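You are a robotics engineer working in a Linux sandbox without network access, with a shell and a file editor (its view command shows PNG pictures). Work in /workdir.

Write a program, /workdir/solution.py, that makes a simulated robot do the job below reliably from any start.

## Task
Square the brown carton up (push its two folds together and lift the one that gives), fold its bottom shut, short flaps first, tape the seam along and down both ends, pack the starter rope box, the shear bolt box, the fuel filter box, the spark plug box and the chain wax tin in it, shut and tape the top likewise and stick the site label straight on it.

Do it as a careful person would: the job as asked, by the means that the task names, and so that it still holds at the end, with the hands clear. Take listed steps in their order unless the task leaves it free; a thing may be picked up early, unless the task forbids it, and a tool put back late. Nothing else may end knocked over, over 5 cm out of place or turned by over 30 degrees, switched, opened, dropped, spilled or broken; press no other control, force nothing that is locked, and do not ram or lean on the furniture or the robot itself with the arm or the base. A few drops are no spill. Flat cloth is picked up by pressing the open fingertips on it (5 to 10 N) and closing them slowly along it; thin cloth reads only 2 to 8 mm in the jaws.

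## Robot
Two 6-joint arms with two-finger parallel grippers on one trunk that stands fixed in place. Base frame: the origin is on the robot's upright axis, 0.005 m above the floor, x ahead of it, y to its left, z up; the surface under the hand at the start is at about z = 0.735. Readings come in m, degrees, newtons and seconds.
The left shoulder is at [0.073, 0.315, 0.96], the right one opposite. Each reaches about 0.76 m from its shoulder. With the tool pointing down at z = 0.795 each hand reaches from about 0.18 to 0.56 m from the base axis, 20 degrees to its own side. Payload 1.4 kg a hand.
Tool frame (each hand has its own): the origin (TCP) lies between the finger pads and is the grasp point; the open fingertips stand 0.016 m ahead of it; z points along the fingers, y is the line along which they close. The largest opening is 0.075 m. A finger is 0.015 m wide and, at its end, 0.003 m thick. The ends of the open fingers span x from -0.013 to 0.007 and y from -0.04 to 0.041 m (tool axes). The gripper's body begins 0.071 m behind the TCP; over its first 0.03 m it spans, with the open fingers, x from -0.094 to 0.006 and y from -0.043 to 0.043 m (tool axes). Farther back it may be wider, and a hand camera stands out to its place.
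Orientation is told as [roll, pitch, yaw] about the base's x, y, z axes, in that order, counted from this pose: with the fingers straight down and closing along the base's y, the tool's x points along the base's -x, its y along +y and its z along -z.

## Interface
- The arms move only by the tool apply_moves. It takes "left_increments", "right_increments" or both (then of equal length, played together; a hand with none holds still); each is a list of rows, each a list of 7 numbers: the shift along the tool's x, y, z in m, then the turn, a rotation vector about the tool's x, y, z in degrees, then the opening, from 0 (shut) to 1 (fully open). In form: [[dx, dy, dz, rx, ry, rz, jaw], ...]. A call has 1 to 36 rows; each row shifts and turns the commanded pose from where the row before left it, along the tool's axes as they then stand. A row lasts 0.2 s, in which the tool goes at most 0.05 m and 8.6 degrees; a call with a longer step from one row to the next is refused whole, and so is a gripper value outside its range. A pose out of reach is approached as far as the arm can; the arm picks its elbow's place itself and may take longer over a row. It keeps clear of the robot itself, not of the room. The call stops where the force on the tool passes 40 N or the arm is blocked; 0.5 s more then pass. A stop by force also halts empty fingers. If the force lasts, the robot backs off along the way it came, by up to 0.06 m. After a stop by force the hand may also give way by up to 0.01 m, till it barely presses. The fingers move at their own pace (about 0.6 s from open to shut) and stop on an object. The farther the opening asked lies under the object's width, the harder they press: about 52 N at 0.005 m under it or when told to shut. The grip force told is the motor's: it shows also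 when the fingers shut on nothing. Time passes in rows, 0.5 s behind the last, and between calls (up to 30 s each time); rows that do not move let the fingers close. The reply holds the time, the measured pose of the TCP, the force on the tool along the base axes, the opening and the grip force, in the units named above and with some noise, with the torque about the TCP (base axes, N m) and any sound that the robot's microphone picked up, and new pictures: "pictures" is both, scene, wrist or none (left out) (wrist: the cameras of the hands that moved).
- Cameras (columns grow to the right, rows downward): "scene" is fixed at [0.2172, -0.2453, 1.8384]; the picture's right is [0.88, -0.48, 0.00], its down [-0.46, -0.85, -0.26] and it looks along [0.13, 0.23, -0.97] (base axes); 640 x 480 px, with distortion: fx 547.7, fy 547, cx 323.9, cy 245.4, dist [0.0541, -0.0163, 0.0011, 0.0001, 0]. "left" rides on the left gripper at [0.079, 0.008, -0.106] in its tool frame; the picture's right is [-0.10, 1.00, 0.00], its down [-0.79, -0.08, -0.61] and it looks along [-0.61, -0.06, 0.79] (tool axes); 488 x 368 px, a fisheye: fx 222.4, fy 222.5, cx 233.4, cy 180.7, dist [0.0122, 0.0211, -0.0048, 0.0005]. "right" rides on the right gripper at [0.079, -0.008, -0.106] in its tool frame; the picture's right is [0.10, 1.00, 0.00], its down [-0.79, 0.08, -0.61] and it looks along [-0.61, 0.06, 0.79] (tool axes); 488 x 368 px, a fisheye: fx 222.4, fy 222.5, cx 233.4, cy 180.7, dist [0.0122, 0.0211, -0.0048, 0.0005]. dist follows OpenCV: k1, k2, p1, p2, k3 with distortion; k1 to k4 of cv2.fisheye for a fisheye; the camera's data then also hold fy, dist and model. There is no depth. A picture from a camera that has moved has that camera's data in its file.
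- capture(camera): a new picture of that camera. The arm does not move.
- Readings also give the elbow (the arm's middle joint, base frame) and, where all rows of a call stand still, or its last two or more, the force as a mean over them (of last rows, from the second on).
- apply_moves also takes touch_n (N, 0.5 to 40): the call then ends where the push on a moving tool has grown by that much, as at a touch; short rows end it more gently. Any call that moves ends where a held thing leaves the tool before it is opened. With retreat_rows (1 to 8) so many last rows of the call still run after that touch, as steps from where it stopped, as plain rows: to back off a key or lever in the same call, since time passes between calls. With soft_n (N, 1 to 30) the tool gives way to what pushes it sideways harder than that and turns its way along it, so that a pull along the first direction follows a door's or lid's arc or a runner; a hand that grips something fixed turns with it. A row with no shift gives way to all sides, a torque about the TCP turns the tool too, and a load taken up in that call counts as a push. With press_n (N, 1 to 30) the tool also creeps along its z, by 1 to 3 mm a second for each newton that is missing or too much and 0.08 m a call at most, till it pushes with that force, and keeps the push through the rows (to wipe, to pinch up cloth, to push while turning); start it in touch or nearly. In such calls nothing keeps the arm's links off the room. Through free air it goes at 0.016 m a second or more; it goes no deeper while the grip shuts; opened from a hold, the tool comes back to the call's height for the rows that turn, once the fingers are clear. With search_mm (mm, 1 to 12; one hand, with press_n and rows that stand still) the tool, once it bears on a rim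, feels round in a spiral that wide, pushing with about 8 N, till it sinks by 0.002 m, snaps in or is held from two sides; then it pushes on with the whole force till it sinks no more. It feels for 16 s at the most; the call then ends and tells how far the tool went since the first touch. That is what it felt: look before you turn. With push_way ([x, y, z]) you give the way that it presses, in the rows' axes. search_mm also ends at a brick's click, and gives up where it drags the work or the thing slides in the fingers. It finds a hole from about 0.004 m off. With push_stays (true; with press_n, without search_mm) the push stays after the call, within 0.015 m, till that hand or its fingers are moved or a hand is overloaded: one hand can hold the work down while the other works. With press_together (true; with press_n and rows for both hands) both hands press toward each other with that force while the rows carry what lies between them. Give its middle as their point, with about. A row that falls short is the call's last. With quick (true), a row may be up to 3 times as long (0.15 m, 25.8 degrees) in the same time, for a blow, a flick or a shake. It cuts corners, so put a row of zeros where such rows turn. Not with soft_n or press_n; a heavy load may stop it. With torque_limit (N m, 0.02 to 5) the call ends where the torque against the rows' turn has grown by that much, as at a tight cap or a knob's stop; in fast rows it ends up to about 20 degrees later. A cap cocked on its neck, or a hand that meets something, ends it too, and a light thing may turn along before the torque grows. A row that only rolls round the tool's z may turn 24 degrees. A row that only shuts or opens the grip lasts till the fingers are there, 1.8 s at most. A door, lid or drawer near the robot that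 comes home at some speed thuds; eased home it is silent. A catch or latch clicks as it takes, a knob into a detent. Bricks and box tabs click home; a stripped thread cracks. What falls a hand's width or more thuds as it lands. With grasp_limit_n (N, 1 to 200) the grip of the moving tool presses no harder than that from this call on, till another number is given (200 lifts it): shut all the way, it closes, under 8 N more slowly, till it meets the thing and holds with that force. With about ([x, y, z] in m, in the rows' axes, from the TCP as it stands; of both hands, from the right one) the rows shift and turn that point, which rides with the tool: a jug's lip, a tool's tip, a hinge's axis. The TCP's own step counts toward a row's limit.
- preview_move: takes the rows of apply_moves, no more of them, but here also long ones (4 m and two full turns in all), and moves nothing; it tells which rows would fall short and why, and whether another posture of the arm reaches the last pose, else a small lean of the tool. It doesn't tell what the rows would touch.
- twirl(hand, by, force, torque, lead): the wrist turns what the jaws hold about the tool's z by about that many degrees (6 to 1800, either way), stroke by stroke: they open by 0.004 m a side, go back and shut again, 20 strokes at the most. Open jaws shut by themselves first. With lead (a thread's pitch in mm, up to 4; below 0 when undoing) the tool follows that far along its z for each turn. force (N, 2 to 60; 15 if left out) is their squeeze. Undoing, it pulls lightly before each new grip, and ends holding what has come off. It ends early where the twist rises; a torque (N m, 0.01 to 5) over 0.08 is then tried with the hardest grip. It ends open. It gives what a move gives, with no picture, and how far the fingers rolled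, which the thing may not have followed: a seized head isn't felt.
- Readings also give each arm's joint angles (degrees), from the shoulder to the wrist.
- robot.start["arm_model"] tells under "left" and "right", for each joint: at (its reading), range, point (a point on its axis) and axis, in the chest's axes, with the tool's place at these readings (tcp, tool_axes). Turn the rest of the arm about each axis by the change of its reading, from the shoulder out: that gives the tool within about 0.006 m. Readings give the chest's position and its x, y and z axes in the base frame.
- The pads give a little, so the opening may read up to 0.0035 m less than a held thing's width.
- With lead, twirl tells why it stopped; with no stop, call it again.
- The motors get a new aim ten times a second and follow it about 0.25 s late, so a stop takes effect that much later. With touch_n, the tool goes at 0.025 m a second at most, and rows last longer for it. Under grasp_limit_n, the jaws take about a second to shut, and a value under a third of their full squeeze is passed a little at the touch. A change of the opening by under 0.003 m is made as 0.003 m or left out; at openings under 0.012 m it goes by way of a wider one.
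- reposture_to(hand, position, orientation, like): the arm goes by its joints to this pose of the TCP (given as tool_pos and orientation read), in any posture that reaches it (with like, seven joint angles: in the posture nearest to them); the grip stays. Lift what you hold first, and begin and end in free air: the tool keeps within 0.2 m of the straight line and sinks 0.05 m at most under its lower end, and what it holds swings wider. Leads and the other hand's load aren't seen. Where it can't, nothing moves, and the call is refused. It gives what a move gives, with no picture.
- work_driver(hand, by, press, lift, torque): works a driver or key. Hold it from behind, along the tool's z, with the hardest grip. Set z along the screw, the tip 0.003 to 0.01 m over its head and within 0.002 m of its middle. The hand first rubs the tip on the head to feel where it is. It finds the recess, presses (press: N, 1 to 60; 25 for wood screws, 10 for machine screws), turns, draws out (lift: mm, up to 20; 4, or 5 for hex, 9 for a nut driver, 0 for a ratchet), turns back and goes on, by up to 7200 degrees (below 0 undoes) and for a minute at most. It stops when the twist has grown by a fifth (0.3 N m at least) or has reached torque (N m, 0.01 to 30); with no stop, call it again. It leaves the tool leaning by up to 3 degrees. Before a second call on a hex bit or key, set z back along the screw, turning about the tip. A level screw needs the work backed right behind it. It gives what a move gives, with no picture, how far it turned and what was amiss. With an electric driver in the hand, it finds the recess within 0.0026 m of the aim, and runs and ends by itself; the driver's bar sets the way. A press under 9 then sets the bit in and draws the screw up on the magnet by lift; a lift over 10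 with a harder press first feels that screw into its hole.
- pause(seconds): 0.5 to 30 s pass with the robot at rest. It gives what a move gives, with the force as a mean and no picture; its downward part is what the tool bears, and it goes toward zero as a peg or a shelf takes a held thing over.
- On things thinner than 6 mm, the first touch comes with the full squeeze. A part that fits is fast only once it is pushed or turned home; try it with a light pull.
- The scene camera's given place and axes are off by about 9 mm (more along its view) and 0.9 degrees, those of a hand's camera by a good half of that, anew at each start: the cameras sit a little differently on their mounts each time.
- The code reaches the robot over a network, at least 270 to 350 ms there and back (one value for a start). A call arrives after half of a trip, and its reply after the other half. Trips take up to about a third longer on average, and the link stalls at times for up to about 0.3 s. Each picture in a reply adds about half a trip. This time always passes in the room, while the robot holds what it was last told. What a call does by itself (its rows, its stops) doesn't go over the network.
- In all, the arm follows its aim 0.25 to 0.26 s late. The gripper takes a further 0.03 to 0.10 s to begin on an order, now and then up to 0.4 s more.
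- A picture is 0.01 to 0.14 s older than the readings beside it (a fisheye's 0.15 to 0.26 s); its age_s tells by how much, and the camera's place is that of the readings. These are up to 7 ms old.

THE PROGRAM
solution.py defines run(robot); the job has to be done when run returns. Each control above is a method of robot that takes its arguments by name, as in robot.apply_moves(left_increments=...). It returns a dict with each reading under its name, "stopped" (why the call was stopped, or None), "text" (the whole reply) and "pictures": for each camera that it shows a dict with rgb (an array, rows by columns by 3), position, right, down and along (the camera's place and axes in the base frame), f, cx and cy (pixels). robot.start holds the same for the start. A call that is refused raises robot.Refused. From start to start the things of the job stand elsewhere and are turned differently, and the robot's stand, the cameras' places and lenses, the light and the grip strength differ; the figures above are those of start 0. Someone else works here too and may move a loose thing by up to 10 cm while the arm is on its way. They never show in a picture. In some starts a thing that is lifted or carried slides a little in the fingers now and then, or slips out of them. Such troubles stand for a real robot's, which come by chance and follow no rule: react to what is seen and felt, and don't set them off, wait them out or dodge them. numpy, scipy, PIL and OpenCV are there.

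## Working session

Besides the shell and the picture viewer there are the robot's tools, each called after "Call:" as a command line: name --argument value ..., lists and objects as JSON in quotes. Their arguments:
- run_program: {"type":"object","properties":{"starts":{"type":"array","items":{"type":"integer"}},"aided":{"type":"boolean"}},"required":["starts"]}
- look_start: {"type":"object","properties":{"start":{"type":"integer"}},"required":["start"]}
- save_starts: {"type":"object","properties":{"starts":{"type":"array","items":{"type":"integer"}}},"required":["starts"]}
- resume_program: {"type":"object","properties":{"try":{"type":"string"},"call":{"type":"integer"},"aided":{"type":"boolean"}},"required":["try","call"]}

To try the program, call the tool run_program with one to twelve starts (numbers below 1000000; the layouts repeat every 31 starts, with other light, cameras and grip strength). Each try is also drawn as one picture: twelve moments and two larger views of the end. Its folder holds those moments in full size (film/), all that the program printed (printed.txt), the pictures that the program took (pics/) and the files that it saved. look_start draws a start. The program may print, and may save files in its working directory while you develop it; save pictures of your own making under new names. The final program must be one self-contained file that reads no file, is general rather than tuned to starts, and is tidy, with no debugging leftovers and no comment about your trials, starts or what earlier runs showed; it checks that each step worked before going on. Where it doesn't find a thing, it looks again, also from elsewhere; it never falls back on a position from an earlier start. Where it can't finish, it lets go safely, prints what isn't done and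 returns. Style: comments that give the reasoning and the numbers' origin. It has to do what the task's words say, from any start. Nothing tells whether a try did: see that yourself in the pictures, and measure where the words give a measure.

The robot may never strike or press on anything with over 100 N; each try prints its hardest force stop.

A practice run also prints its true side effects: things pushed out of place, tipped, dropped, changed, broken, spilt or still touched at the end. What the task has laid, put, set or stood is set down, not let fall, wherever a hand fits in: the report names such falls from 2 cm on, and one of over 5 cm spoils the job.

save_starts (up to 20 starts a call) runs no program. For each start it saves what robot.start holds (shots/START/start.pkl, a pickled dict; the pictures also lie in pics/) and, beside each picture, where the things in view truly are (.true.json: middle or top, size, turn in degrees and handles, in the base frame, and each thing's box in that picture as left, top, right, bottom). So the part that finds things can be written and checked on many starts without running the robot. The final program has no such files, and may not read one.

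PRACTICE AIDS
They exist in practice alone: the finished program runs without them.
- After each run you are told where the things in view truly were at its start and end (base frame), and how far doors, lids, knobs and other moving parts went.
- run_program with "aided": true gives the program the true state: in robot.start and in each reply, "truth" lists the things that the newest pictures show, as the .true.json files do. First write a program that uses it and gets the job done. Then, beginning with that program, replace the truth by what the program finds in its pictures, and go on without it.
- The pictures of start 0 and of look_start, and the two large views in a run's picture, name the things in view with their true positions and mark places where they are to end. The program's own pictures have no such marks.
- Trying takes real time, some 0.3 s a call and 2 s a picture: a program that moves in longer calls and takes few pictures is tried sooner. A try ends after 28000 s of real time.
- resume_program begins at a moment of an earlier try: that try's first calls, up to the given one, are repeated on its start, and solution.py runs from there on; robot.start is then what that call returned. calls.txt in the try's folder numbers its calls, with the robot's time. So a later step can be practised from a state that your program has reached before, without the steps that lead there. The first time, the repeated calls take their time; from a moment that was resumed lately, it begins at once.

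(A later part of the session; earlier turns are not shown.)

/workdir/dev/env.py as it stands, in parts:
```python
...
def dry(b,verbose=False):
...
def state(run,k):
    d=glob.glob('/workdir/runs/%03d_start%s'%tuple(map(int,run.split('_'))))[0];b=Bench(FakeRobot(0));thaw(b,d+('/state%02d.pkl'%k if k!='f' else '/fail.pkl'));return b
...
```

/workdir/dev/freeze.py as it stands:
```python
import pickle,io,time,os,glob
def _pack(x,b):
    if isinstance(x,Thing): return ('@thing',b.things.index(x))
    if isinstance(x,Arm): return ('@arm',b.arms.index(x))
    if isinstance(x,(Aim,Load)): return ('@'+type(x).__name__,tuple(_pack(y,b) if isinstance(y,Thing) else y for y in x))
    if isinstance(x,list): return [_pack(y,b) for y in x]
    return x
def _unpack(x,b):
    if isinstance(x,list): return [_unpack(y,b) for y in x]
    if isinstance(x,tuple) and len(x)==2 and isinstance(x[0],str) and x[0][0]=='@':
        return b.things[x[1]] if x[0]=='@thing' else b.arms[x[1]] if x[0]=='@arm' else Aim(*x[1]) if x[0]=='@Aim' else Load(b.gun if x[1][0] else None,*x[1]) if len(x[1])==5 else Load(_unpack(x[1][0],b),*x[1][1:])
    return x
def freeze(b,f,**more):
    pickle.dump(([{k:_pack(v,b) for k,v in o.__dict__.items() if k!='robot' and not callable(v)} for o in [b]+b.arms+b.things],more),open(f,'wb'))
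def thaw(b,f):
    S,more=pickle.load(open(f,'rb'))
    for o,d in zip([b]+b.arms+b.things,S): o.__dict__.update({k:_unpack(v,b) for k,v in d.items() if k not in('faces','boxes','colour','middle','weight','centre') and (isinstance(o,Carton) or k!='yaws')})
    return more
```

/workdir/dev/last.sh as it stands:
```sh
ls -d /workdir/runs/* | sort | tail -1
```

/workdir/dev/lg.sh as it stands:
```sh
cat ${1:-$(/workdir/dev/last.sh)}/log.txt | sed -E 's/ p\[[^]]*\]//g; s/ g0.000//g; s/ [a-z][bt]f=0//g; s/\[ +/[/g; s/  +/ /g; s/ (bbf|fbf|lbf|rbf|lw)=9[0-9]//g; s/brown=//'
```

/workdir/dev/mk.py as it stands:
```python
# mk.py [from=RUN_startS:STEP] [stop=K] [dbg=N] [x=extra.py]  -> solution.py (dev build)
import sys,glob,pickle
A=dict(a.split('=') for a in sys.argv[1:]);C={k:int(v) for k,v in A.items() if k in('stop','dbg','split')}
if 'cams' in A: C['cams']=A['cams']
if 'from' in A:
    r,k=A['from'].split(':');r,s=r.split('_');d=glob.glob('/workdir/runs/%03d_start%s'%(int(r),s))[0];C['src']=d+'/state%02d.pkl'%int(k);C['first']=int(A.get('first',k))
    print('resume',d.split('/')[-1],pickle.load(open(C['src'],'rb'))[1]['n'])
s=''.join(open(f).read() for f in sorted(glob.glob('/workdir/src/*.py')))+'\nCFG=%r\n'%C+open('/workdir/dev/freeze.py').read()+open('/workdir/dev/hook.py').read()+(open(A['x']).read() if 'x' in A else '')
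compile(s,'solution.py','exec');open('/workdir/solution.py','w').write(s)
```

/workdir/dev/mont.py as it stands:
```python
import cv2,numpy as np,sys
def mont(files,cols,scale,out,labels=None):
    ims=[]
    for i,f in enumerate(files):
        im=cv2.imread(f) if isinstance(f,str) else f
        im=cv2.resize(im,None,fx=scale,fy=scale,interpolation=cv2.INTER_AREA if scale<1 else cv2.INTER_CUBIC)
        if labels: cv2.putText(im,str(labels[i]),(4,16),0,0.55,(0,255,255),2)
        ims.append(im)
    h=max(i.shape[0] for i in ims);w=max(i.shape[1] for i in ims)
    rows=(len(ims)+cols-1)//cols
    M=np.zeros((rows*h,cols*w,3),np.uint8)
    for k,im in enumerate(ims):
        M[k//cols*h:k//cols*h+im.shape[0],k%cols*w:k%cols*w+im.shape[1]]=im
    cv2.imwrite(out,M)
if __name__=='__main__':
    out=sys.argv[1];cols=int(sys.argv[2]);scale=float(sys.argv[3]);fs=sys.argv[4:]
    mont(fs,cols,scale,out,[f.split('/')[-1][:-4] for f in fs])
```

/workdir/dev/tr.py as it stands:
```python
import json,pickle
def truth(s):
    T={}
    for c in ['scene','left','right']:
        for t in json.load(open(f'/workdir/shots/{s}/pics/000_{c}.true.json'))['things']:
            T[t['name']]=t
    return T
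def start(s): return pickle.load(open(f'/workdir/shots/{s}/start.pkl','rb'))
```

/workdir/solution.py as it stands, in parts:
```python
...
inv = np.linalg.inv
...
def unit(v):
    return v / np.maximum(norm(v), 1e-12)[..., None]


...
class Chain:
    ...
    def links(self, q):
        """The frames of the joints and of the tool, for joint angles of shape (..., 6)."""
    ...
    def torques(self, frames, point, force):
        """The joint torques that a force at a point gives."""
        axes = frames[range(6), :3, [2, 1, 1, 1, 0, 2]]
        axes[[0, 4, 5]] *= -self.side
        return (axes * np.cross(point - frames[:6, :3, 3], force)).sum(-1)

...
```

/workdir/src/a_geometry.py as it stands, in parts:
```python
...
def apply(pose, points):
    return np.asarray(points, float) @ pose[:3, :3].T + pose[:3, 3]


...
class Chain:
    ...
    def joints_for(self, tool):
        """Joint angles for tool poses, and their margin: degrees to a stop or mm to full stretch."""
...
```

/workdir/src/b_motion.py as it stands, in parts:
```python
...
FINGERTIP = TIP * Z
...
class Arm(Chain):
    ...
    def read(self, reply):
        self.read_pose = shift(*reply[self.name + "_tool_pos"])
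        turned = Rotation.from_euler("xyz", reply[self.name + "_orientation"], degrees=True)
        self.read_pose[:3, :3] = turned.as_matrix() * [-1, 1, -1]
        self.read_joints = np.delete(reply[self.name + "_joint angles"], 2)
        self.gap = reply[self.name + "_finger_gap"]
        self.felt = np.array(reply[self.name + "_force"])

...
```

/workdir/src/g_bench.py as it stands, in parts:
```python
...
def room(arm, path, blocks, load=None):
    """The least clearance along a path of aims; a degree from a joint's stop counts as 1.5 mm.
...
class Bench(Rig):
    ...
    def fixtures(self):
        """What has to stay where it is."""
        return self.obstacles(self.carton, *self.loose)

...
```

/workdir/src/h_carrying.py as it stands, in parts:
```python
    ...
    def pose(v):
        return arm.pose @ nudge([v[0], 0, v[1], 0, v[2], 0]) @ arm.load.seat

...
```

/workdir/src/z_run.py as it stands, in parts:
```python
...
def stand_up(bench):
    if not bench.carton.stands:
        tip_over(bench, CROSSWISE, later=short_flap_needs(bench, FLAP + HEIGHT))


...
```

```bash
cd /workdir && sh dev/lg.sh runs/082_start20 | sed -E 's/ [a-z]+f=[0-9]+//g' | cut -c1-170 | head -150
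```

```text
== 0 look round #0 t=0 cpu=0
== 1 square the carton up #18 t=49 cpu=8
 slide [-0.02 -0.025 -0. ]
 park fuel filter box
 fit #20 fuel filter box [0.376 0.164] [-12] m1.00 337 d[0 1 0] 
 take fuel filter box |l e[-3 1 -2] 0d F[0 0 0] g39
 down |l e[-1 1 2] 0d F[-1 0 1] g39
 fit #27 fuel filter box [0.515 0.371] [9] m1.00 336 d[1 1 0] 
 fit #29 carton [0.4 -0.09] [-91 2 0 0 3 2] m0.93 1562 d[0 1 0] [0.407, -0.016] -91
 fit #31 carton [0.384 -0.073] [-92 1 1 1 4 1] m0.97 1596 d[9 -3 0] [0.391, 0.0] -92
 slide [0. 0. -0.]
 fit #33 carton [0.383 -0.074] [-92 1 1 0 5 2] m0.93 1018 d[-1 0 0] [0.391, 0.0] -92
gave True 17 |l e[-1 1 -3] 1d F[2 6 8] g0 |r e[-15 46 5] 13d F[-1 -8 4] g70
 fit #43 carton [0.389 -0.107] [-94 73 1 0 2 2] m0.78 1089 d[5 -17 -2] lw=75 [0.395, -0.086] -95
 FAILED #43 the carton does not stay square
 fit #47 carton [0.388 -0.106] [-94 73 0 0 1 2] m0.87 947 d[-1 1 0] lw=75 [0.395, -0.086] -95
 fit #51 carton [0.392 -0.099] [-94 79 0 0 1 2] m0.81 974 d[2 -7 0] lw=81 [0.398, -0.086] -95
== 2 stand it on end #51 t=152 cpu=20
 fit #53 carton [0.393 -0.098] [-94 79 0 0 2 2] m0.69 1226 d[1 1 0] lw=81 [0.398, -0.086] -95
 fit #57 carton [0.391 -0.074] [-89 92 1 0 0 1] m0.85 1520 d[-9 1 1] [0.319, -0.078] -90
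== 3 fold the bottom's short flaps #57 t=176 cpu=23
 spot [0.391 -0.074] -89 0.008967 here
 fit #59 carton [0.391 -0.074] [-89 93 2 0 0 0] m0.97 1052 d[0 0 0] [0.319, -0.078] -90
 folded |l e[-3 5 0] 2d F[-3 0 0] g0 |r e[-5 -4 2] 1d F[-3 3 2] g0 [0.318, -0.077] -90
 fit #63 carton [0.391 -0.074] [-90 92 1 90 0 91] m0.92 1204 d[0 0 0] [0.318, -0.077] -90
== 4 fold the bottom's long flaps #63 t=202 cpu=24
 spot [0.4 -0.075] 12 0.015 
 fit #66 carton [0.39 -0.075] [-90 92 2 100 1 92] m0.81 666 d[0 -1 0] [0.318, -0.077] -90
 fit #70 carton [0.393 -0.074] [-168 86 0 103 1 101] m0.74 1557 d[-5 1 0] lw=87 [0.386, 0.002] -168
 spot [0.393 -0.074] 12 0.015 here
 fit #72 carton [0.393 -0.073] [-168 88 -1 103 1 101] m0.80 1493 d[0 1 0] lw=87 [0.386, 0.002] -168
 folded |l e[-1 3 -5] 1d F[0 0 12] g0 |r e[-2 -4 -3] 1d F[0 -1 12] g0 lw=87 [0.385, 0.003] -168
 fit #76 carton [0.396 -0.074] [-168 87 53 103 54 101] m0.90 1169 d[3 -2 0] lw=87 [0.388, 0.0] -168
== 5 tape the bottom #76 t=249 cpu=27
 fit #78 tape gun [0.421 -0.383] [6] m0.76 639 d[2 0 0] 
 take tape gun |r e[-4 1 -2] 1d F[1 1 2] g21
 fit #84 carton [0.396 -0.075] [-167 88 54 107 53 103] m0.84 983 d[0 -1 1] lw=87 [0.388, 0.0] -168
 gauge #85 tape gun [4.12 -5.232 1.436] 0.6455 196.4 [0.971 1.697 1.029]
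 shut (12, 43, 8) |l e[-3 -4 -3] 1d F[1 -1 20] g37 [0.383, -0.002] -170
 start 1 False |r e[2 2 -1] 1d F[8 1 -3] g21
 far_wall 1 False |r e[-2 0 -5] 1d F[1 1 -4] g21
 onto_top 1 False |r e[0 3 1] 1d F[4 -1 6] g21
 first_part 1 False |r e[13 1 2] 2d F[4 0 7] g21
 along 5 False |r e[2 -1 0] 1d F[1 2 5] g21
 round_edge 0 True |r e[-8 0 -6] 3d F[-4 -1 -5] g21
 near_wall 1 False |r e[2 -1 5] 1d F[-4 -1 -2] g21
 cut 0 True |r e[-2 -1 0] 1d F[0 2 -6] g21
 fit #98 carton [0.396 -0.08 ] [-168 91 90 90 90 90] m0.59 735 d[0 -5 -1] [0.383, -0.006] -168
== 6 lay the tape gun down #98 t=322 cpu=29
 down |r e[0 1 3] 0d F[0 0 -2] g21
 fit #102 tape gun [0.427 -0.379] [5] m0.75 501 d[7 3 0] 
== 7 turn the carton over #102 t=335 cpu=30
 fit #104 carton [0.397 -0.085] [-164 88 90 90 90 90] m0.58 842 d[0 -5 4] [0.383, -0.006] -168
 fit #108 carton [0.392 -0.083] [17 91 90 90 90 90] m0.81 1396 d[-8 -8 5] [0.376, -0.009] 106
 fit #110 carton [0.394 -0.082] [18 91 90 90 90 90] m0.72 1213 d[1 1 1] [0.376, -0.009] 106
 fit #114 carton [0.401 -0.075] [-162 89 0 1 2 1] m0.86 1315 d[1 0 0] [0.384, -0.002] 18
== 8 pack the starter rope box #114 t=387 cpu=35
 spot [0.34 -0.025] -90 0.015 
 fit #117 carton [0.396 -0.076] [-162 89 3 1 1 1] m1.00 366 d[-5 -2 0] [0.384, -0.002] 18
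 fit #121 carton [0.336 -0.017] [-91 90 3 1 1 3] m0.88 973 d[1 10 -1] [0.265, -0.017] 89
 spot [0.336 -0.017] -90 0.015 here
 fit #123 starter rope box [0.438 0.272] [92] m0.89 363 d[-2 0 0] 
 take starter rope box |l e[-3 -1 -3] 0d F[-2 0 1] g0
 FAILED #126 the grasp missed the starter rope box
 spot [0.336 -0.017] -90 0.015 here
 fit #130 starter rope box NO [0.438 0.272] [92] m0.00 369 d[0 0 0] 
 fit #130 starter rope box NO [0.438 0.272] [92] m0.00 369 d[0 0 0] 
 fit #130 starter rope box [0.345 0.258] [95] m0.94 379 d[-93 -14 3] 
 FAILED #130 the starter rope box is not where the hands expect it
 spot [0.336 -0.017] -90 0.015 here
 fit #135 starter rope box [0.35 0.256] [95] m0.92 367 d[4 -2 0] 
 take starter rope box |l e[-3 -1 -2] 0d F[0 -1 2] g53
 fit #141 carton [0.336 -0.017] [-91 90 3 1 0 3] m0.47 270 d[0 0 0] [0.265, -0.017] 89
 gauge #142 starter rope box [0.45 0.765 2.384] 0.9449 235.2 [1.158 2.227 3.283]
 down |l e[-2 -1 6] 0d F[0 0 3] g53
 > packed #145 t=490 |l e[-2 -1 -2] 0d F[1 -1 -1] g63 |r e[-4 2 2] 1d F[2 0 1] g39 [0.265, -0.017] 89
rope[5 38 19] y0 t10;
== 9 pack the shear bolt box #145 t=490 cpu=47
 spot [0.336 -0.017] -90 0.015 here
 fit #147 shear bolt box [0.31 0.345] [20] m1.00 335 d[1 2 0] 
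 take shear bolt box |l e[-6 -3 -3] 1d F[-2 0 1] g47
 fit #152 carton [0.336 -0.018] [-91 90 3 1 0 3] m0.50 258 d[0 -1 0] [0.265, -0.017] 89
 gauge #153 shear bolt box [0.103 2.142 0.401] 1 188.8 [1.419 2.454 4.142]
 down |l e[-5 -2 0] 1d F[-1 0 1] g47
 > packed #156 t=524 |l e[-1 -1 -1] 0d F[-1 1 -1] g56 |r e[-4 2 2] 1d F[2 -1 2] g39 [0.265, -0.017] 89
rope[5 37 15] y0 t5; bolt[5 38 42] y-1 t5;
== 10 pack the fuel filter box #156 t=524 cpu=51
 spot [0.336 -0.018] -91 0.015 here
 fit #158 fuel filter box [0.515 0.371] [9] m1.00 331 d[0 1 0] 
 take fuel filter box |l e[-4 -1 -6] 1d F[-4 -1 0] g39
 fit #163 carton [0.337 -0.017] [-91 90 3 1 0 3] m0.51 299 d[1 1 0] [0.265, -0.017] 89
 gauge #164 fuel filter box [-0.062 2.091 0.238] 0.8805 149.1 [1.697 2.899 4.378]
 down |l e[-1 -1 2] 0d F[0 0 2] g39
 > packed #167 t=558 |l e[-2 -2 -3] 0d F[-1 0 -1] g49 |r e[-4 2 2] 1d F[2 -1 0] g39 [0.265, -0.017] 89
rope[6 41 15] y1 t4; bolt[5 43 42] y1 t4; filter[2 -14 26] y0 t2;
== 11 pack the spark plug box #167 t=558 cpu=53
 spot [0.337 -0.017] -90 0.01169 here
 fit #170 spark plug box [0.386 0.389] [101] m1.00 430 d[-1 -1 0] 
 take spark plug box |l e[-4 -4 -4] 0d F[0 1 2] g25
 fit #175 carton [0.337 -0.017] [-91 90 3 1 0 3] m0.49 302 d[1 0 0] [0.265, -0.017] 89
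 gauge #176 spark plug box [-0.667 1.286 0.612] 0.1687 346.7 [1.828 3.71 5.129]
 down |l e[7 -14 22] 4d F[0 1 4] g25
 > packed #179 t=604 |l e[-3 -2 -3] 1d F[-1 0 -2] g35 |r e[-4 2 2] 1d F[2 0 1] g39 [0.265, -0.017] 89
rope[6 42 14] y2 t3; bolt[6 43 41] y2 t3; filter[7 -5 21] y2 t3; plug[16 -46 16] y-1 t3;
== 12 pack the chain wax tin #179 t=604 cpu=59
 spot [0.337 -0.017] -90 0.015 here
 fit #181 chain wax tin [0.288 -0.527] [0] m1.00 308 d[1 0 0] 
 take chain wax tin |r e[-4 2 -2] 1d F[0 1 1] g53
 fit #187 carton [0.336 -0.017] [-91 90 3 1 0 3] m0.47 222 d[-1 0 0] [0.265, -0.017] 89
 gauge #188 chain wax tin [0.096 1.167 0.875] 0.8874 180.8 [2.513 2.068 5.251]
 down |r e[-1 0 1] 0d F[1 -1 0] g53
 > packed #191 t=654 |l e[-3 -1 -1] 0d F[2 2 0] g35 |r e[0 0 2] 0d F[1 1 -2] g63 [0.265, -0.017] 89
rope[6 42 14] y2 t3; bolt[6 43 41] y2 t3; filter[7 -5 21] y2 t3; plug[16 -46 16] y-1 t3; wax[-2 -13 57] y44 t3;
== 13 fold the top's short flaps #191 t=654 cpu=74
 spot [0.336 -0.017] -90 0.015 here
 fit #193 carton [0.338 -0.018] [-91 89 2 2 0 3] m0.82 1309 d[2 -1 0] [0.265, -0.017] 89
 folded |l e[-5 4 0] 1d F[-2 -2 1] g0 |r e[-3 -6 2] 2d F[-2 2 1] g0 [0.265, -0.017] 89
 fit #197 carton [0.337 -0.018] [-90 90 2 90 -1 91] m0.68 1431 d[0 1 0] [0.265, -0.017] 89
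== 14 fold the top's long flaps #197 t=679 cpu=75
 spot [0.4 -0.025] 24 0.015 
 fit #199 carton [0.337 -0.023] [-90 89 3 90 -3 92] m0.84 478 d[-1 -6 0] [0.265, -0.017] 89
 fit #203 carton [0.395 -0.024] [-152 87 4 90 -4 99] m0.95 1204 d[-4 6 3] [0.366, 0.044] 27
 spot [0.4 -0.025] 24 0.015 
 fit #205 carton [0.392 -0.027] [-153 89 4 90 -4 97] m0.94 564 d[-3 -3 0] [0.366, 0.044] 27
 fit #209 carton [0.393 -0.02 ] [-153 86 5 90 -6 102] m0.94 1166 d[-1 6 3] [0.369, 0.048] 25
 spot [0.393 -0.02 ] 26 0.006201 here
 fit #211 carton [0.395 -0.022] [-154 88 5 90 -5 102] m0.80 1781 d[2 -1 -1] [0.369, 0.048] 25
 folded |l e[-7 4 -7] 2d F[0 0 11] g0 |r e[-1 -7 -7] 3d F[0 0 11] g0 [0.369, 0.048] 25
 fit #215 carton [0.397 -0.023] [-154 88 56 90 58 102] m0.73 1319 d[2 -1 0] [0.369, 0.048] 25
== 15 tape the top #215 t=737 cpu=79
 fit #217 tape gun [0.427 -0.38 ] [6] m0.77 612 d[0 -1 0] 
 take tape gun |r e[-3 1 -1] 0d F[-1 1 2] g21
 fit #223 carton [0.395 -0.021] [-154 90 58 90 63 102] m0.67 724 d[-2 2 0] [0.369, 0.048] 25
 gauge #224 tape gun [3.909 -4.907 1.414] 0.4915 254.9 [1.082 1.71 1.082]
 !! #225 {'left hand out of reach, approached as far as the arm can': "row 15 (row 15: the arm would meet the robot's body; short by 0.015 m and 3.0 degrees)"} |l e[-3 -5
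 FAILED #226 a move ended early (out of reach)
 fit #232 carton [0.397 -0.021] [-154 90 59 90 59 102] m0.72 705 d[1 0 0] [0.369, 0.048] 25
 gauge #233 tape gun [5.356 -1.82 4.116] 0.4592 296.6 [1.205 1.881 0.726]
 !! #234 {'left hand out of reach, approached as far as the arm can': "row 15 (row 15: the arm would meet the robot's body; short by 0.01 m and 2.0 degrees)"} |l e[-3 -1 
 FAILED #235 a move ended early (out of reach)
 fit #240 carton [0.396 -0.021] [-154 90 60 90 58 102] m0.67 773 d[-1 0 0] [0.369, 0.048] 25
 gauge #241 tape gun [5.337 -1.868 3.993] 0.4185 284.5 [1.198 1.625 0.702]
 !! #242 {'left hand out of reach, approached as far as the arm can': "row 15 (row 15: the arm would meet the robot's body; short by 0.011 m and 2.0 degrees)"} |l e[-1 -1
 FAILED #243 a move ended early (out of reach)
 fit #248 carton [0.396 -0.021] [-154 90 60 90 58 102] m0.69 822 d[0 0 0] [0.369, 0.048] 25
 gauge #249 tape gun [3.805 -4.95 1.462] 0.5062 247.6 [1.081 1.714 1.077]
 !! #250 {'left hand out of reach, approached as far as the arm can': "row 15 (row 15: the arm would meet the robot's body; short by 0.012 m and 2.0 degrees)"} |l e[0 -2 
 FAILED #251 a move ended early (out of reach)
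move:316 <- _mv:2336 <- tape_seam:2048 <- persist:1371 <- run:2369
 > fail #254 t=823 |l e[0 2 -2] 0d F[0 0 -2] g34 |r e[0 -1 3] 1d F[-5 -2 -6] g21 [0.369, 0.048] 25
```

```bash
cd /workdir; sh dev/lg.sh runs/066_start20 | cut -c1-200 | tail -12; python3 dev/mk.py from=82_2:3 stop=4 split=1 cams=wrist
```

```text
--
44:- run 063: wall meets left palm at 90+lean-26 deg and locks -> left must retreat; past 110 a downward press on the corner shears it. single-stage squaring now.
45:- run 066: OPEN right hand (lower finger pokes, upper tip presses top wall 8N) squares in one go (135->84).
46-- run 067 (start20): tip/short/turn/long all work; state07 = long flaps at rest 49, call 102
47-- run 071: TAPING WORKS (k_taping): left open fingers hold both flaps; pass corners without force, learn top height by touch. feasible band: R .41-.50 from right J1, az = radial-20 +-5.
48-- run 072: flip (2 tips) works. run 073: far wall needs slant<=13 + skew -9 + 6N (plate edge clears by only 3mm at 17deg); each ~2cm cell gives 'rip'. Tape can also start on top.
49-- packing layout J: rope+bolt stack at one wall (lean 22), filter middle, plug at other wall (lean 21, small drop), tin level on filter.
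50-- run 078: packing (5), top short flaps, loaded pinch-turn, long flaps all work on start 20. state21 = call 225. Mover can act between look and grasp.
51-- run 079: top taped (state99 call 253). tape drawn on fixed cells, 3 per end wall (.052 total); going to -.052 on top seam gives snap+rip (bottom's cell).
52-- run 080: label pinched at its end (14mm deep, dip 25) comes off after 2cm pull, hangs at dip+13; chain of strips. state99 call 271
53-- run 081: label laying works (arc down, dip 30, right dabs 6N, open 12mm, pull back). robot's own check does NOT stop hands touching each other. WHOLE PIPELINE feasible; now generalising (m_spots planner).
== 2 square the carton up #31 t=0
 fit #33 carton [0.392 -0.088] [-90 1 0 1 1 -1] m0.90 957 d[-1 0 0] [0.397, -0.015] -90
gave True 14 |l e[-4 0 -3] 1d F[2 5 9] g0 |r e[-13 9 -6] 3d F[0 -8 2] g70
 > 2/12 #41 t=113 |l e[-4 0 -2] 1d F[-1 2 3] g0 |r e[-9 12 -1] 4d F[0 -4 -1] g70 lw=56 [0.404, -0.009] -91
 > 4/12 #43 t=117 |l e[-6 2 -7] 2d F[0 3 -3] g0 |r e[-9 9 -2] 3d F[-2 -2 0] g70 lw=86 [0.406, -0.039] -90
 > 6/12 #45 t=121 |l e[-10 -4 -2] 2d F[0 0 -3] g0 |r e[-16 5 -11] 4d F[-1 -3 5] g70 fbf=2 lw=110 [0.397, -0.096] -92
 > 8/12 #47 t=124 |l e[-6 6 -9] 2d F[2 1 -2] g0 |r e[-10 0 -3] 3d F[-2 -5 10] g70 lw=135 [0.399, -0.077] -91
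 > 10/12 #49 t=128 |l e[0 -1 0] 0d F[-2 1 1] g0 |r e[-10 -2 -8] 3d F[0 1 0] g70 lw=123 [0.396, -0.096] -93
 > 12/12 #51 t=133 |l e[-2 -1 0] 0d F[1 -1 -2] g0 |r e[-1 0 0] 0d F[1 1 -2] g70 lw=84 [0.4, -0.095] -92
 fit #52 carton [0.396 -0.104] [-91 83 1 1 0 -1] m0.78 1011 d[2 2 -2] lw=84 [0.4, -0.095] -92
== END #52 t=134
resume 082_start2 57
```

Call:
resume_program --try "082_start2" --call 57 --aided true

```text
start 2: the program ran to its end; ended at 282 s after 75 calls; force stops 0; side effects: none; picture: runs/083_start2/film.png
truly, at the start (base frame, m): brown carton middle [0.492, 0.213, 0.738], turned -80.0 degrees; starter rope box middle [0.385, 0.595, 0.748], turned 160.0 degrees; brown carton inside top [0.448, 0.205, 0.815], turned -80.0 degrees; shear bolt box middle [0.306, 0.441, 0.751], turned -8.0 degrees; fuel filter box middle [0.44, 0.369, 0.755], turned -143.0 degrees; spark plug box middle [0.3, 0.588, 0.749], turned -82.0 degrees; chain wax tin middle [0.453, -0.314, 0.754], turned 81.0 degrees; site label middle [0.558, 0.443, 0.812], turned -80.0 degrees; brown carton back bottom flap middle [0.431, 0.05, 0.747], turned to 0.0 degrees (shut 90.0, open 0.0); brown carton front bottom flap middle [0.405, 0.197, 0.738], turned to 0.0 degrees (shut 90.0, open 0.0); brown carton left bottom flap middle [0.403, 0.232, 0.745], turned to 0.0 degrees (shut 90.0, open 0.0); brown carton back wall middle [0.519, 0.065, 0.747], turned to 178.0 degrees (shut 90.0, open 0.0); brown carton left wall middle [0.486, 0.247, 0.745], turned to 2.0 degrees (shut 90.0, open 0.0); brown carton back top flap middle [0.606, 0.081, 0.747], turned to 0.0 degrees (shut 90.0, open 0.0); red tape gun middle [0.581, -0.146, 0.765], turned 16.0 degrees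; brown carton front top flap middle [0.58, 0.228, 0.738], turned to 0.0 degrees (shut 90.0, open 0.0)
truly, at the end (base frame, m): brown carton middle [0.343, 0.078, 0.863], turned -80.0 degrees; starter rope box middle [0.385, 0.595, 0.748], turned 160.0 degrees; brown carton inside top [0.419, 0.091, 0.907], turned -80.0 degrees; shear bolt box middle [0.306, 0.441, 0.751], turned -8.0 degrees; fuel filter box middle [0.275, 0.706, 0.755], turned -153.0 degrees; spark plug box middle [0.3, 0.588, 0.749], turned -82.0 degrees; chain wax tin middle [0.453, -0.314, 0.754], turned 81.0 degrees; site label middle [0.558, 0.443, 0.812], turned -80.0 degrees; brown carton right bottom flap middle [0.434, 0.012, 0.895], turned to 112.7 degrees (shut 90.0, open 0.0); brown carton left bottom flap middle [0.405, 0.163, 0.895], turned to 112.7 degrees (shut 90.0, open 0.0); brown carton right wall middle [0.439, -0.023, 0.863], turned to 87.2 degrees (shut 90.0, open 0.0); brown carton left wall middle [0.4, 0.198, 0.863], turned to 87.2 degrees (shut 90.0, open 0.0); brown carton front bottom flap middle [0.342, 0.077, 0.952], turned to -1.5 degrees (shut 90.0, open 0.0); brown carton back bottom flap middle [0.497, 0.097, 0.952], turned to -1.5 degrees (shut 90.0, open 0.0); brown carton right top flap middle [0.439, -0.023, 0.778], turned to -0.1 degrees (shut 90.0, open 0.0); brown carton left top flap middle [0.4, 0.198, 0.778], turned to -0.0 degrees (shut 90.0, open 0.0)
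truly, parts that move: brown carton back bottom flap turns from 90 (shut) to 0 (open) degrees: 0 at the start, -3.2 to 0.2 on the way, -1.5 at the end; brown carton front bottom flap turns from 90 (shut) to 0 (open) degrees: 0 at the start, -3.8 to 1.4 on the way, -1.5 at the end; brown carton left bottom flap turns from 90 (shut) to 0 (open) degrees: 0 at the start, 0 to 167.9 on the way, 112.7 at the end; brown carton back wall turns from 90 (shut) to 0 (open) degrees: 178 at the start, 53.5 to 178 on the way, 92.8 at the end; brown carton left wall turns from 90 (shut) to 0 (open) degrees: 2 at the start, 2 to 126.5 on the way, 87.2 at the end; brown carton back top flap turns from 90 (shut) to 0 (open) degrees: 0 at the start, 0 to 0.9 on the way, 0.9 at the end; brown carton front top flap turns from 90 (shut) to 0 (open) degrees: 0 at the start, 0 to 0.7 on the way, 0.5 at the end; brown carton left top flap turns from 90 (shut) to 0 (open) degrees: 0 at the start, 0 to 0 on the way, -0 at the end
```

```bash
cd /workdir && sh dev/lg.sh | grep -A16 here | cut -c1-170 | head -24; ls runs/083*/views | tr '\n' ' ' | cut -c1-100
```

```text
 spot [0.413 0.085] -79 0.015 here
 fit #95 carton [0.413 0.086] [-79 84 0 -2 0 2] m0.93 1087 d[0 1 0] lw=84 [0.342, 0.081] -80
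 > 1/12 #97 t=228 |l e[0 1 1] 0d F[2 -1 0] g0 |r e[1 0 -1] 0d F[-3 0 -1] g0 lw=84 [0.342, 0.081] -80
 > 2/12 #99 t=231 |l e[-2 0 -1] 0d F[2 1 1] g0 |r e[0 -1 -1] 0d F[2 0 0] g0 lw=84 [0.342, 0.081] -80
 > 3/12 #101 t=234 |l e[-2 0 -1] 0d F[0 1 1] g0 |r e[0 1 0] 0d F[-4 -2 -1] g0 lw=84 [0.342, 0.081] -80
 > 4/12 #103 t=236 |l e[-3 1 -3] 0d F[-3 4 -1] g0 |r e[2 1 0] 1d F[-4 -4 0] g0 lbf=8 lw=84 rbf=7 [0.342, 0.081] -79
 > 5/12 #105 t=239 |l e[-1 6 -3] 1d F[-1 4 2] g0 |r e[2 -8 -5] 2d F[-2 -7 0] g0 lbf=24 lw=84 rbf=21 [0.342, 0.081] -79
 > 6/12 #107 t=242 |l e[-2 5 -2] 1d F[0 5 4] g0 |r e[3 -6 -3] 1d F[-1 -6 3] g0 fbf=-2 lbf=46 lw=84 rbf=44 [0.342, 0.081] -79
 > 7/12 #109 t=244 |l e[-2 7 1] 2d F[-1 4 7] g0 |r e[4 -8 1] 2d F[2 -4 7] g0 bbf=-3 fbf=-3 lbf=60 lw=85 rbf=57 [0.343, 0.08] -79
 > 8/12 #111 t=247 |l e[0 5 -4] 1d F[-1 1 5] g0 |r e[2 -7 -2] 1d F[1 -1 6] g0 lbf=89 lw=87 rbf=86 [0.343, 0.077] -80
 > 9/12 #113 t=250 |l e[-2 4 -3] 1d F[-2 0 3] g0 |r e[0 -5 -4] 1d F[-2 -1 3] g0 lbf=109 lw=87 rbf=110 [0.343, 0.077] -80
 > 10/12 #115 t=252 |l e[-7 4 -7] 2d F[-1 -1 1] g0 |r e[-1 -6 -3] 1d F[-4 -1 2] g0 lbf=134 lw=87 rbf=130 [0.343, 0.077] -80
 > 11/12 #117 t=255 |l e[-7 8 -3] 2d F[-2 -2 2] g0 |r e[0 -7 -2] 2d F[-4 -1 0] g0 lbf=154 lw=87 rbf=152 [0.343, 0.077] -80
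 > 12/12 #119 t=263 |l e[-6 2 2] 1d F[-3 -3 1] g0 |r e[-1 -5 1] 1d F[-4 1 -1] g0 lbf=167 lw=87 rbf=169 [0.343, 0.078] -80
 folded |l e[-6 2 2] 1d F[-3 -3 1] g0 |r e[-1 -5 1] 1d F[-4 1 -1] g0 lbf=167 lw=87 rbf=169 [0.343, 0.078] -80
 > 1/6 #121 t=266 |l e[-3 -1 -3] 1d F[3 -1 0] g0 |r e[-3 3 0] 1d F[3 4 1] g0 lbf=145 lw=87 rbf=141 [0.343, 0.078] -80
 > 2/6 #123 t=269 |l e[-2 0 0] 0d F[2 -1 1] g0 |r e[-1 3 -1] 0d F[3 2 1] g0 lbf=119 lw=87 rbf=117 [0.343, 0.078] -80
059_left.pkl 061_left.pkl 061_right.pkl 063_left.pkl 063_right.pkl 066_left.pkl 066_right.pkl 068_le
```

```bash
cd /workdir && python3 dev/mk.py from=82_29:2 stop=3 split=2 cams=both; cat > /tmp/t.py <<'E'
exec(open('/workdir/dev/env.py').read())
for r in ('82_29','82_2','82_20'):
    b=dry(state(r,2));m=b.move
    def mv(paths,speed=.12,**k):
        if speed==.08 and len(paths)==2:
            for a,p in paths.items():
                print(a.name,[(apply(x.pose,FINGERTIP).round(3).tolist(),x.pose[:3,2].round(2).tolist()) for x in (p[3],p[12])],room(a,p,b.fixtures()));print(a.joints_for(np.array([x.pose for x in p]))[1].astype(int))
        return m(paths,speed,**k)
    b.move=mv;stand_up(b)
E
python3 /tmp/t.py
```

```text
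resume 082_start29 50
left [([0.331, -0.031, 0.071], [0.58, -0.75, -0.32]), ([0.425, 0.016, 0.155], [-0.14, -0.76, -0.64])] 0.013860414361108988
[17 12 14 14 28 32 39 48 47 42 39 38 32 32 28 15]
right [([0.34, -0.263, 0.085], [0.53, 0.79, -0.32]), ([0.415, -0.216, 0.155], [0.19, 0.75, -0.63])] 0.026008152830033687
[17 17 17 17 21 25 29 32 34 36 37 37 37 37 34 19]
left [([0.441, 0.209, 0.071], [0.69, -0.64, -0.32]), ([0.409, 0.212, 0.154], [0.1, -0.76, -0.64])] 0.01768422250648169
[29 26 25 25 33 34 38 39 39 38 38 36 33 33 27 13]
right [([0.486, -0.019, 0.085], [0.4, 0.86, -0.32]), ([0.471, -0.012, 0.154], [-0.05, 0.77, -0.63])] 0.031684222506481674
[38 42 42 42 44 44 43 43 42 41 40 39 39 39 38 24]
left [([0.37, 0.019, 0.071], [0.5, -0.8, -0.32]), ([0.393, 0.041, 0.154], [-0.2, -0.77, -0.61])] 0.017137221992415193
[21 14 15 15 30 33 39 45 45 42 38 36 35 35 30 17]
right [([0.354, -0.213, 0.085], [0.51, 0.73, -0.45]), ([0.407, -0.191, 0.154], [0.11, 0.77, -0.63])] 0.029483149719496254
[27 22 19 19 28 32 34 35 35 36 37 37 37 37 34 19]
```

Call:
resume_program --try "082_start29" --call 50 --aided true

```text
start 29: the program ran to its end; ended at 318 s after 29 calls; force stops 0; side effects: none; picture: runs/084_start29/film.png
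truly, at the start (base frame, m): brown carton middle [0.372, -0.087, 0.75], turned -88.0 degrees; starter rope box middle [0.488, 0.338, 0.76], turned -155.0 degrees; brown carton inside top [0.327, -0.088, 0.826], turned -88.0 degrees; shear bolt box middle [0.358, 0.243, 0.763], turned -155.0 degrees; fuel filter box middle [0.391, 0.119, 0.767], turned -26.0 degrees; spark plug box middle [0.298, 0.126, 0.761], turned -99.0 degrees; chain wax tin middle [0.219, -0.616, 0.765], turned -48.0 degrees; site label middle [0.538, 0.153, 0.823], turned -97.0 degrees; brown carton front bottom flap middle [0.283, -0.089, 0.75], turned to 0.0 degrees (shut 90.0, open 0.0); brown carton left bottom flap middle [0.286, -0.054, 0.756], turned to 0.0 degrees (shut 90.0, open 0.0); brown carton back bottom flap middle [0.288, -0.239, 0.759], turned to 0.0 degrees (shut 90.0, open 0.0); brown carton left wall middle [0.371, -0.052, 0.756], turned to 2.0 degrees (shut 90.0, open 0.0); brown carton back wall middle [0.376, -0.236, 0.759], turned to 178.0 degrees (shut 90.0, open 0.0); brown carton front top flap middle [0.461, -0.084, 0.75], turned to 0.0 degrees (shut 90.0, open 0.0); brown carton left top flap middle [0.456, -0.049, 0.756], turned to 0.0 degrees (shut 90.0, open 0.0); brown carton back top flap middle [0.465, -0.234, 0.759], turned to 0.0 degrees (shut 90.0, open 0.0)
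truly, at the end (base frame, m): brown carton middle [0.356, -0.043, 0.75], turned -64.0 degrees; starter rope box middle [0.488, 0.338, 0.76], turned -155.0 degrees; shear bolt box middle [0.358, 0.243, 0.763], turned -155.0 degrees; fuel filter box middle [0.345, 0.345, 0.767], turned 45.0 degrees; spark plug box middle [0.298, 0.126, 0.761], turned -99.0 degrees; chain wax tin middle [0.219, -0.616, 0.765], turned -48.0 degrees; site label middle [0.538, 0.153, 0.823], turned -97.0 degrees; brown carton back bottom flap middle [0.301, -0.132, 0.892], turned to 0.2 degrees (shut 90.0, open 0.0); brown carton back wall middle [0.38, -0.094, 0.892], turned to 112.2 degrees (shut 90.0, open 0.0); brown carton left wall middle [0.32, 0.032, 0.822], turned to 67.8 degrees (shut 90.0, open 0.0); brown carton back top flap middle [0.46, -0.055, 0.892], turned to 0.1 degrees (shut 90.0, open 0.0); brown carton right bottom flap middle [0.34, -0.206, 0.82], turned to -0.0 degrees (shut 90.0, open 0.0); brown carton left top flap middle [0.396, 0.069, 0.822], turned to 0.0 degrees (shut 90.0, open 0.0); brown carton left bottom flap middle [0.243, -0.005, 0.822], turned to -0.0 degrees (shut 90.0, open 0.0); brown carton right wall middle [0.417, -0.169, 0.82], turned to 67.8 degrees (shut 90.0, open 0.0); brown carton right top flap middle [0.493, -0.132, 0.82], turned to -0.0 degrees (shut 90.0, open 0.0)
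truly, parts that move: brown carton front bottom flap turns from 90 (shut) to 0 (open) degrees: 0 at the start, 0 to 1.3 on the way, 1.3 at the end; brown carton left bottom flap turns from 90 (shut) to 0 (open) degrees: 0 at the start, 0 to 0 on the way, -0 at the end; brown carton back bottom flap turns from 90 (shut) to 0 (open) degrees: 0 at the start, 0 to 0.2 on the way, 0.2 at the end; brown carton left wall turns from 90 (shut) to 0 (open) degrees: 2 at the start, 2 to 108.9 on the way, 67.8 at the end; brown carton back wall turns from 90 (shut) to 0 (open) degrees: 178 at the start, 71.1 to 178 on the way, 112.2 at the end; brown carton front top flap turns from 90 (shut) to 0 (open) degrees: 0 at the start, 0 to 1.1 on the way, 1.1 at the end; brown carton left top flap turns from 90 (shut) to 0 (open) degrees: 0 at the start, 0 to 0 on the way, 0 at the end; brown carton back top flap turns from 90 (shut) to 0 (open) degrees: 0 at the start, 0 to 0.1 on the way, 0.1 at the end
Once more, since the carton did not tip over.
Once more, since there is no room to tip the carton.
Once more, since there is no room to tip the carton.
FAIL there is no room to tip the carton
```

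```bash
cd /workdir && sh dev/lg.sh | cut -c1-170 | head -14
```

```text
== 2 stand it on end #50 t=0 cpu=0
 fit #52 carton [0.367 -0.146] [-89 80 2 0 1 1] m0.75 934 d[1 0 -1] lw=81 [0.372, -0.131] -88
 > 2/16 #54 t=183 |l e[2 -1 0] 0d F[0 1 0] g0 |r e[-1 2 1] 1d F[-1 -1 1] g0 lw=81 [0.372, -0.131] -88
 > 4/16 #56 t=187 |l e[1 0 3] 1d F[0 12 0] g0 |r e[-6 8 -3] 2d F[1 -10 0] g0 [0.369, -0.143] -90
 > 6/16 #58 t=191 |l e[-3 -1 -2] 0d F[-1 10 -3] g0 |r e[0 5 7] 2d F[0 -10 -1] g0 lw=87 [0.341, -0.13] -88
 > 8/16 #60 t=194 |l e[-9 -2 -5] 2d F[-3 10 -2] g0 |r e[1 4 10] 3d F[-1 -10 -1] g0 lw=83 [0.305, -0.105] -88
 > 10/16 #62 t=198 |l e[-16 -30 24] 8d F[-4 0 -1] g0 |r e[-9 24 16] 7d F[-2 1 -1] g0 lw=67 [0.356, -0.043] -64
 > 12/16 #64 t=201 |l e[-15 -32 24] 8d F[-5 0 0] g0 |r e[-4 28 22] 8d F[-3 0 0] g0 lw=67 [0.356, -0.043] -64
 > 14/16 #66 t=205 |l e[-3 -1 0] 0d F[0 0 0] g0 |r e[2 0 1] 1d F[-1 0 0] g0 lw=67 [0.356, -0.043] -64
 > 16/16 #68 t=208 |l e[-1 -1 1] 0d F[-2 -1 -1] g0 |r e[0 3 1] 0d F[-1 1 -2] g0 lw=67 [0.356, -0.043] -64
 fit #70 carton NO [0.367 -0.089] [-69 73 1 1 2 1] m0.22 1168 d[0 57 20] lw=67 [0.356, -0.043] -64
 fit #70 carton [0.36 -0.066] [-64 64 -1 0 -2 -1] m0.66 1266 d[-6 79 25] lw=67 [0.356, -0.043] -64
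 FAILED #70 the carton did not tip over
 FAILED #72 there is no room to tip the carton
```

```bash
cd /workdir && python3 dev/vw.py 84_29 56,58,60,62 0 lrs 260 1.3; cat runs/084*/calls.txt | cut -c1-200 | head -3
```

```text
1 2.4 s apply_moves
2 3.5 s apply_moves
3 6.8 s apply_moves
```

View /workdir/v/a.png

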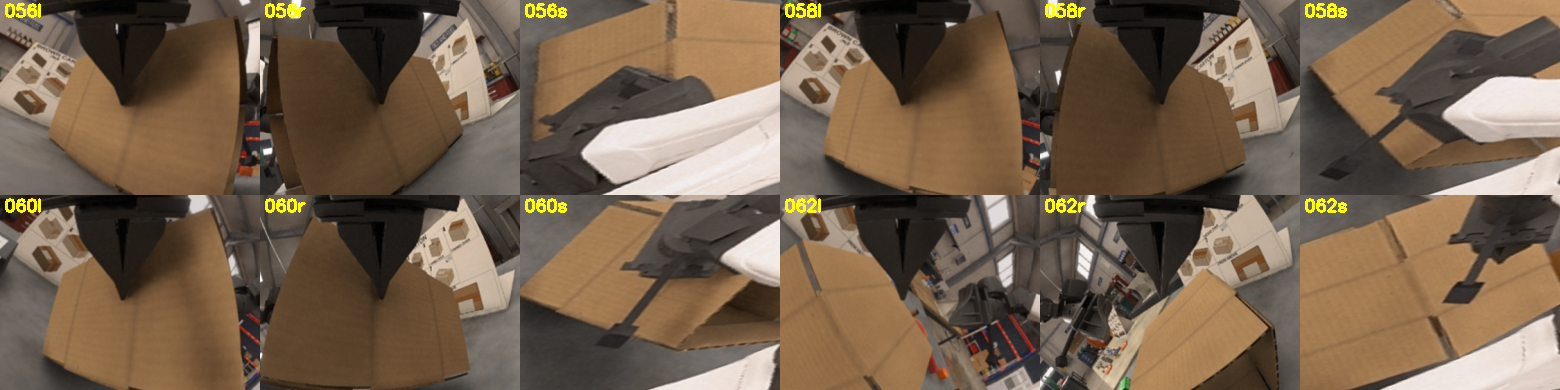

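```bash
cd /workdir && for r in 067 072 075 076; do grep -h -A2 'stages = \[(0, 0.07' runs/${r}_start20/solution.py; grep -h -c 'bare' runs/${r}_start20/solution.py; done; cat > /tmp/t.py <<'E'
exec(open('/workdir/dev/env.py').read())
def comp(a,aim,F):
    # compliance at the tip with geometric stiffness
    q=a.joints_for(aim.pose)[0]
    def tau(q,f): fr=a.links(q);return a.torques(fr,apply(fr[-1],FINGERTIP),f)
    J=np.array([tau(q,e) for e in np.eye(3)]);Kg=np.array([(tau(q+d*.01,-F)-tau(q,-F))/np.radians(.01) for d in np.eye(6)])
    return J@inv(np.diag([80,80,80,10,10,10.])-Kg)@J.T
for r in ('82_29','82_2','82_20'):
    b=dry(state(r,2));m=b.move
    def mv(paths,speed=.12,**k):
        if speed==.08 and len(paths)==2:
            out=[]
            for i in range(3,13):
                u=unit(apply(paths[b.right][i].pose,FINGERTIP)-apply(paths[b.left][i].pose,FINGERTIP));N=np.linalg.svd(u[None])[2][1:]
                for f in np.arange(2,40,.5):
                    C=comp(b.left,paths[b.left][i],f*u)+comp(b.right,paths[b.right][i],-f*u);K=inv(C)
                    if np.linalg.eigvals(N@K@N.T).real.min()<f/.232: break
                out.append((float(f),int(u@C@u*1e3*10)/10))
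            print(out)
        return m(paths,speed,**k)
    b.move=mv;stand_up(b)
E
python3 /tmp/t.py
```

```text
4
4
4
4
[(14.5, 9.3), (14.0, 8.9), (15.0, 8.3), (15.5, 7.6), (16.5, 7.1), (18.0, 6.8), (19.0, 6.6), (20.5, 7.0), (20.5, 7.2), (20.5, 7.8)]
[(12.5, 8.2), (13.0, 8.6), (13.5, 8.0), (14.5, 7.6), (16.0, 7.3), (17.5, 7.1), (18.5, 6.8), (20.0, 7.2), (20.5, 7.5), (20.0, 8.1)]
[(13.5, 7.2), (13.5, 7.2), (14.5, 7.0), (15.5, 6.8), (17.0, 6.6), (18.5, 6.5), (20.0, 6.3), (22.0, 6.6), (22.0, 6.8), (21.0, 7.2)]
```

```bash
cd /workdir && python3 dev/vw.py 84_29 54,56,58,60 0 lr 380 2.6; for r in 067 075; do grep -h -A22 'def tipping_paths' runs/${r}_start20/solution.py | grep -v '^ *"""' | tail -17| cut -c1-170; done | head -20
```

```text
    far, wide, _ = apply(inv(start) @ carton.pose, carton.faces).max((0, 1))
    middle, bare = carton.body[2, 3], wide > LONG / 2
    wide -= SHORT / 2 * abs(cos(carton.corner)) * bare
    for first, last, lean in itertools.product((60, 45, 30), (-18, -5, 10), (50, 56, 44)):
        def at(angle, lift, force, out=0.0):
            edge = shift(z=lift) @ between(start @ shift(far), goal @ shift(-middle),
                                           np.interp(angle, [8, 65], [0, 1]))
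            tip = [-far - 0.03, arm.side * (wide + 0.002 + out), middle - arm.side * 0.007 * bare]
            return touching(edge, apply(turn(Y, angle), tip),
                            hand(0 * Z, 0, np.interp(angle, [0, 80], [first, last]), -arm.side * lean),
                            force=-arm.side * force * Y + 0.5 * Z * (lift > 0))
        yield (78 + last - first) / 1e4 + abs(lean - 50) / 3000, [
            at(0, 0.07, 0, 0.05), at(0, 0, 0, 0.02), at(0, 0, 0), at(0, 0, 11),
            *(at(angle, 0.02, 11) for angle in np.linspace(8, 72, 7)),
            at(78, 0.002, 11), at(90, -0.001, 8), at(90, -0.001, 0), at(90, 0, 0, 0.03),
            at(90, 0.04, 0, 0.06)]

    far, wide, _ = apply(inv(start) @ carton.pose, carton.faces).max((0, 1))
    middle, bare = carton.body[2, 3], wide > LONG / 2
    wide -= SHORT / 2 * abs(cos(carton.corner)) * bare
```

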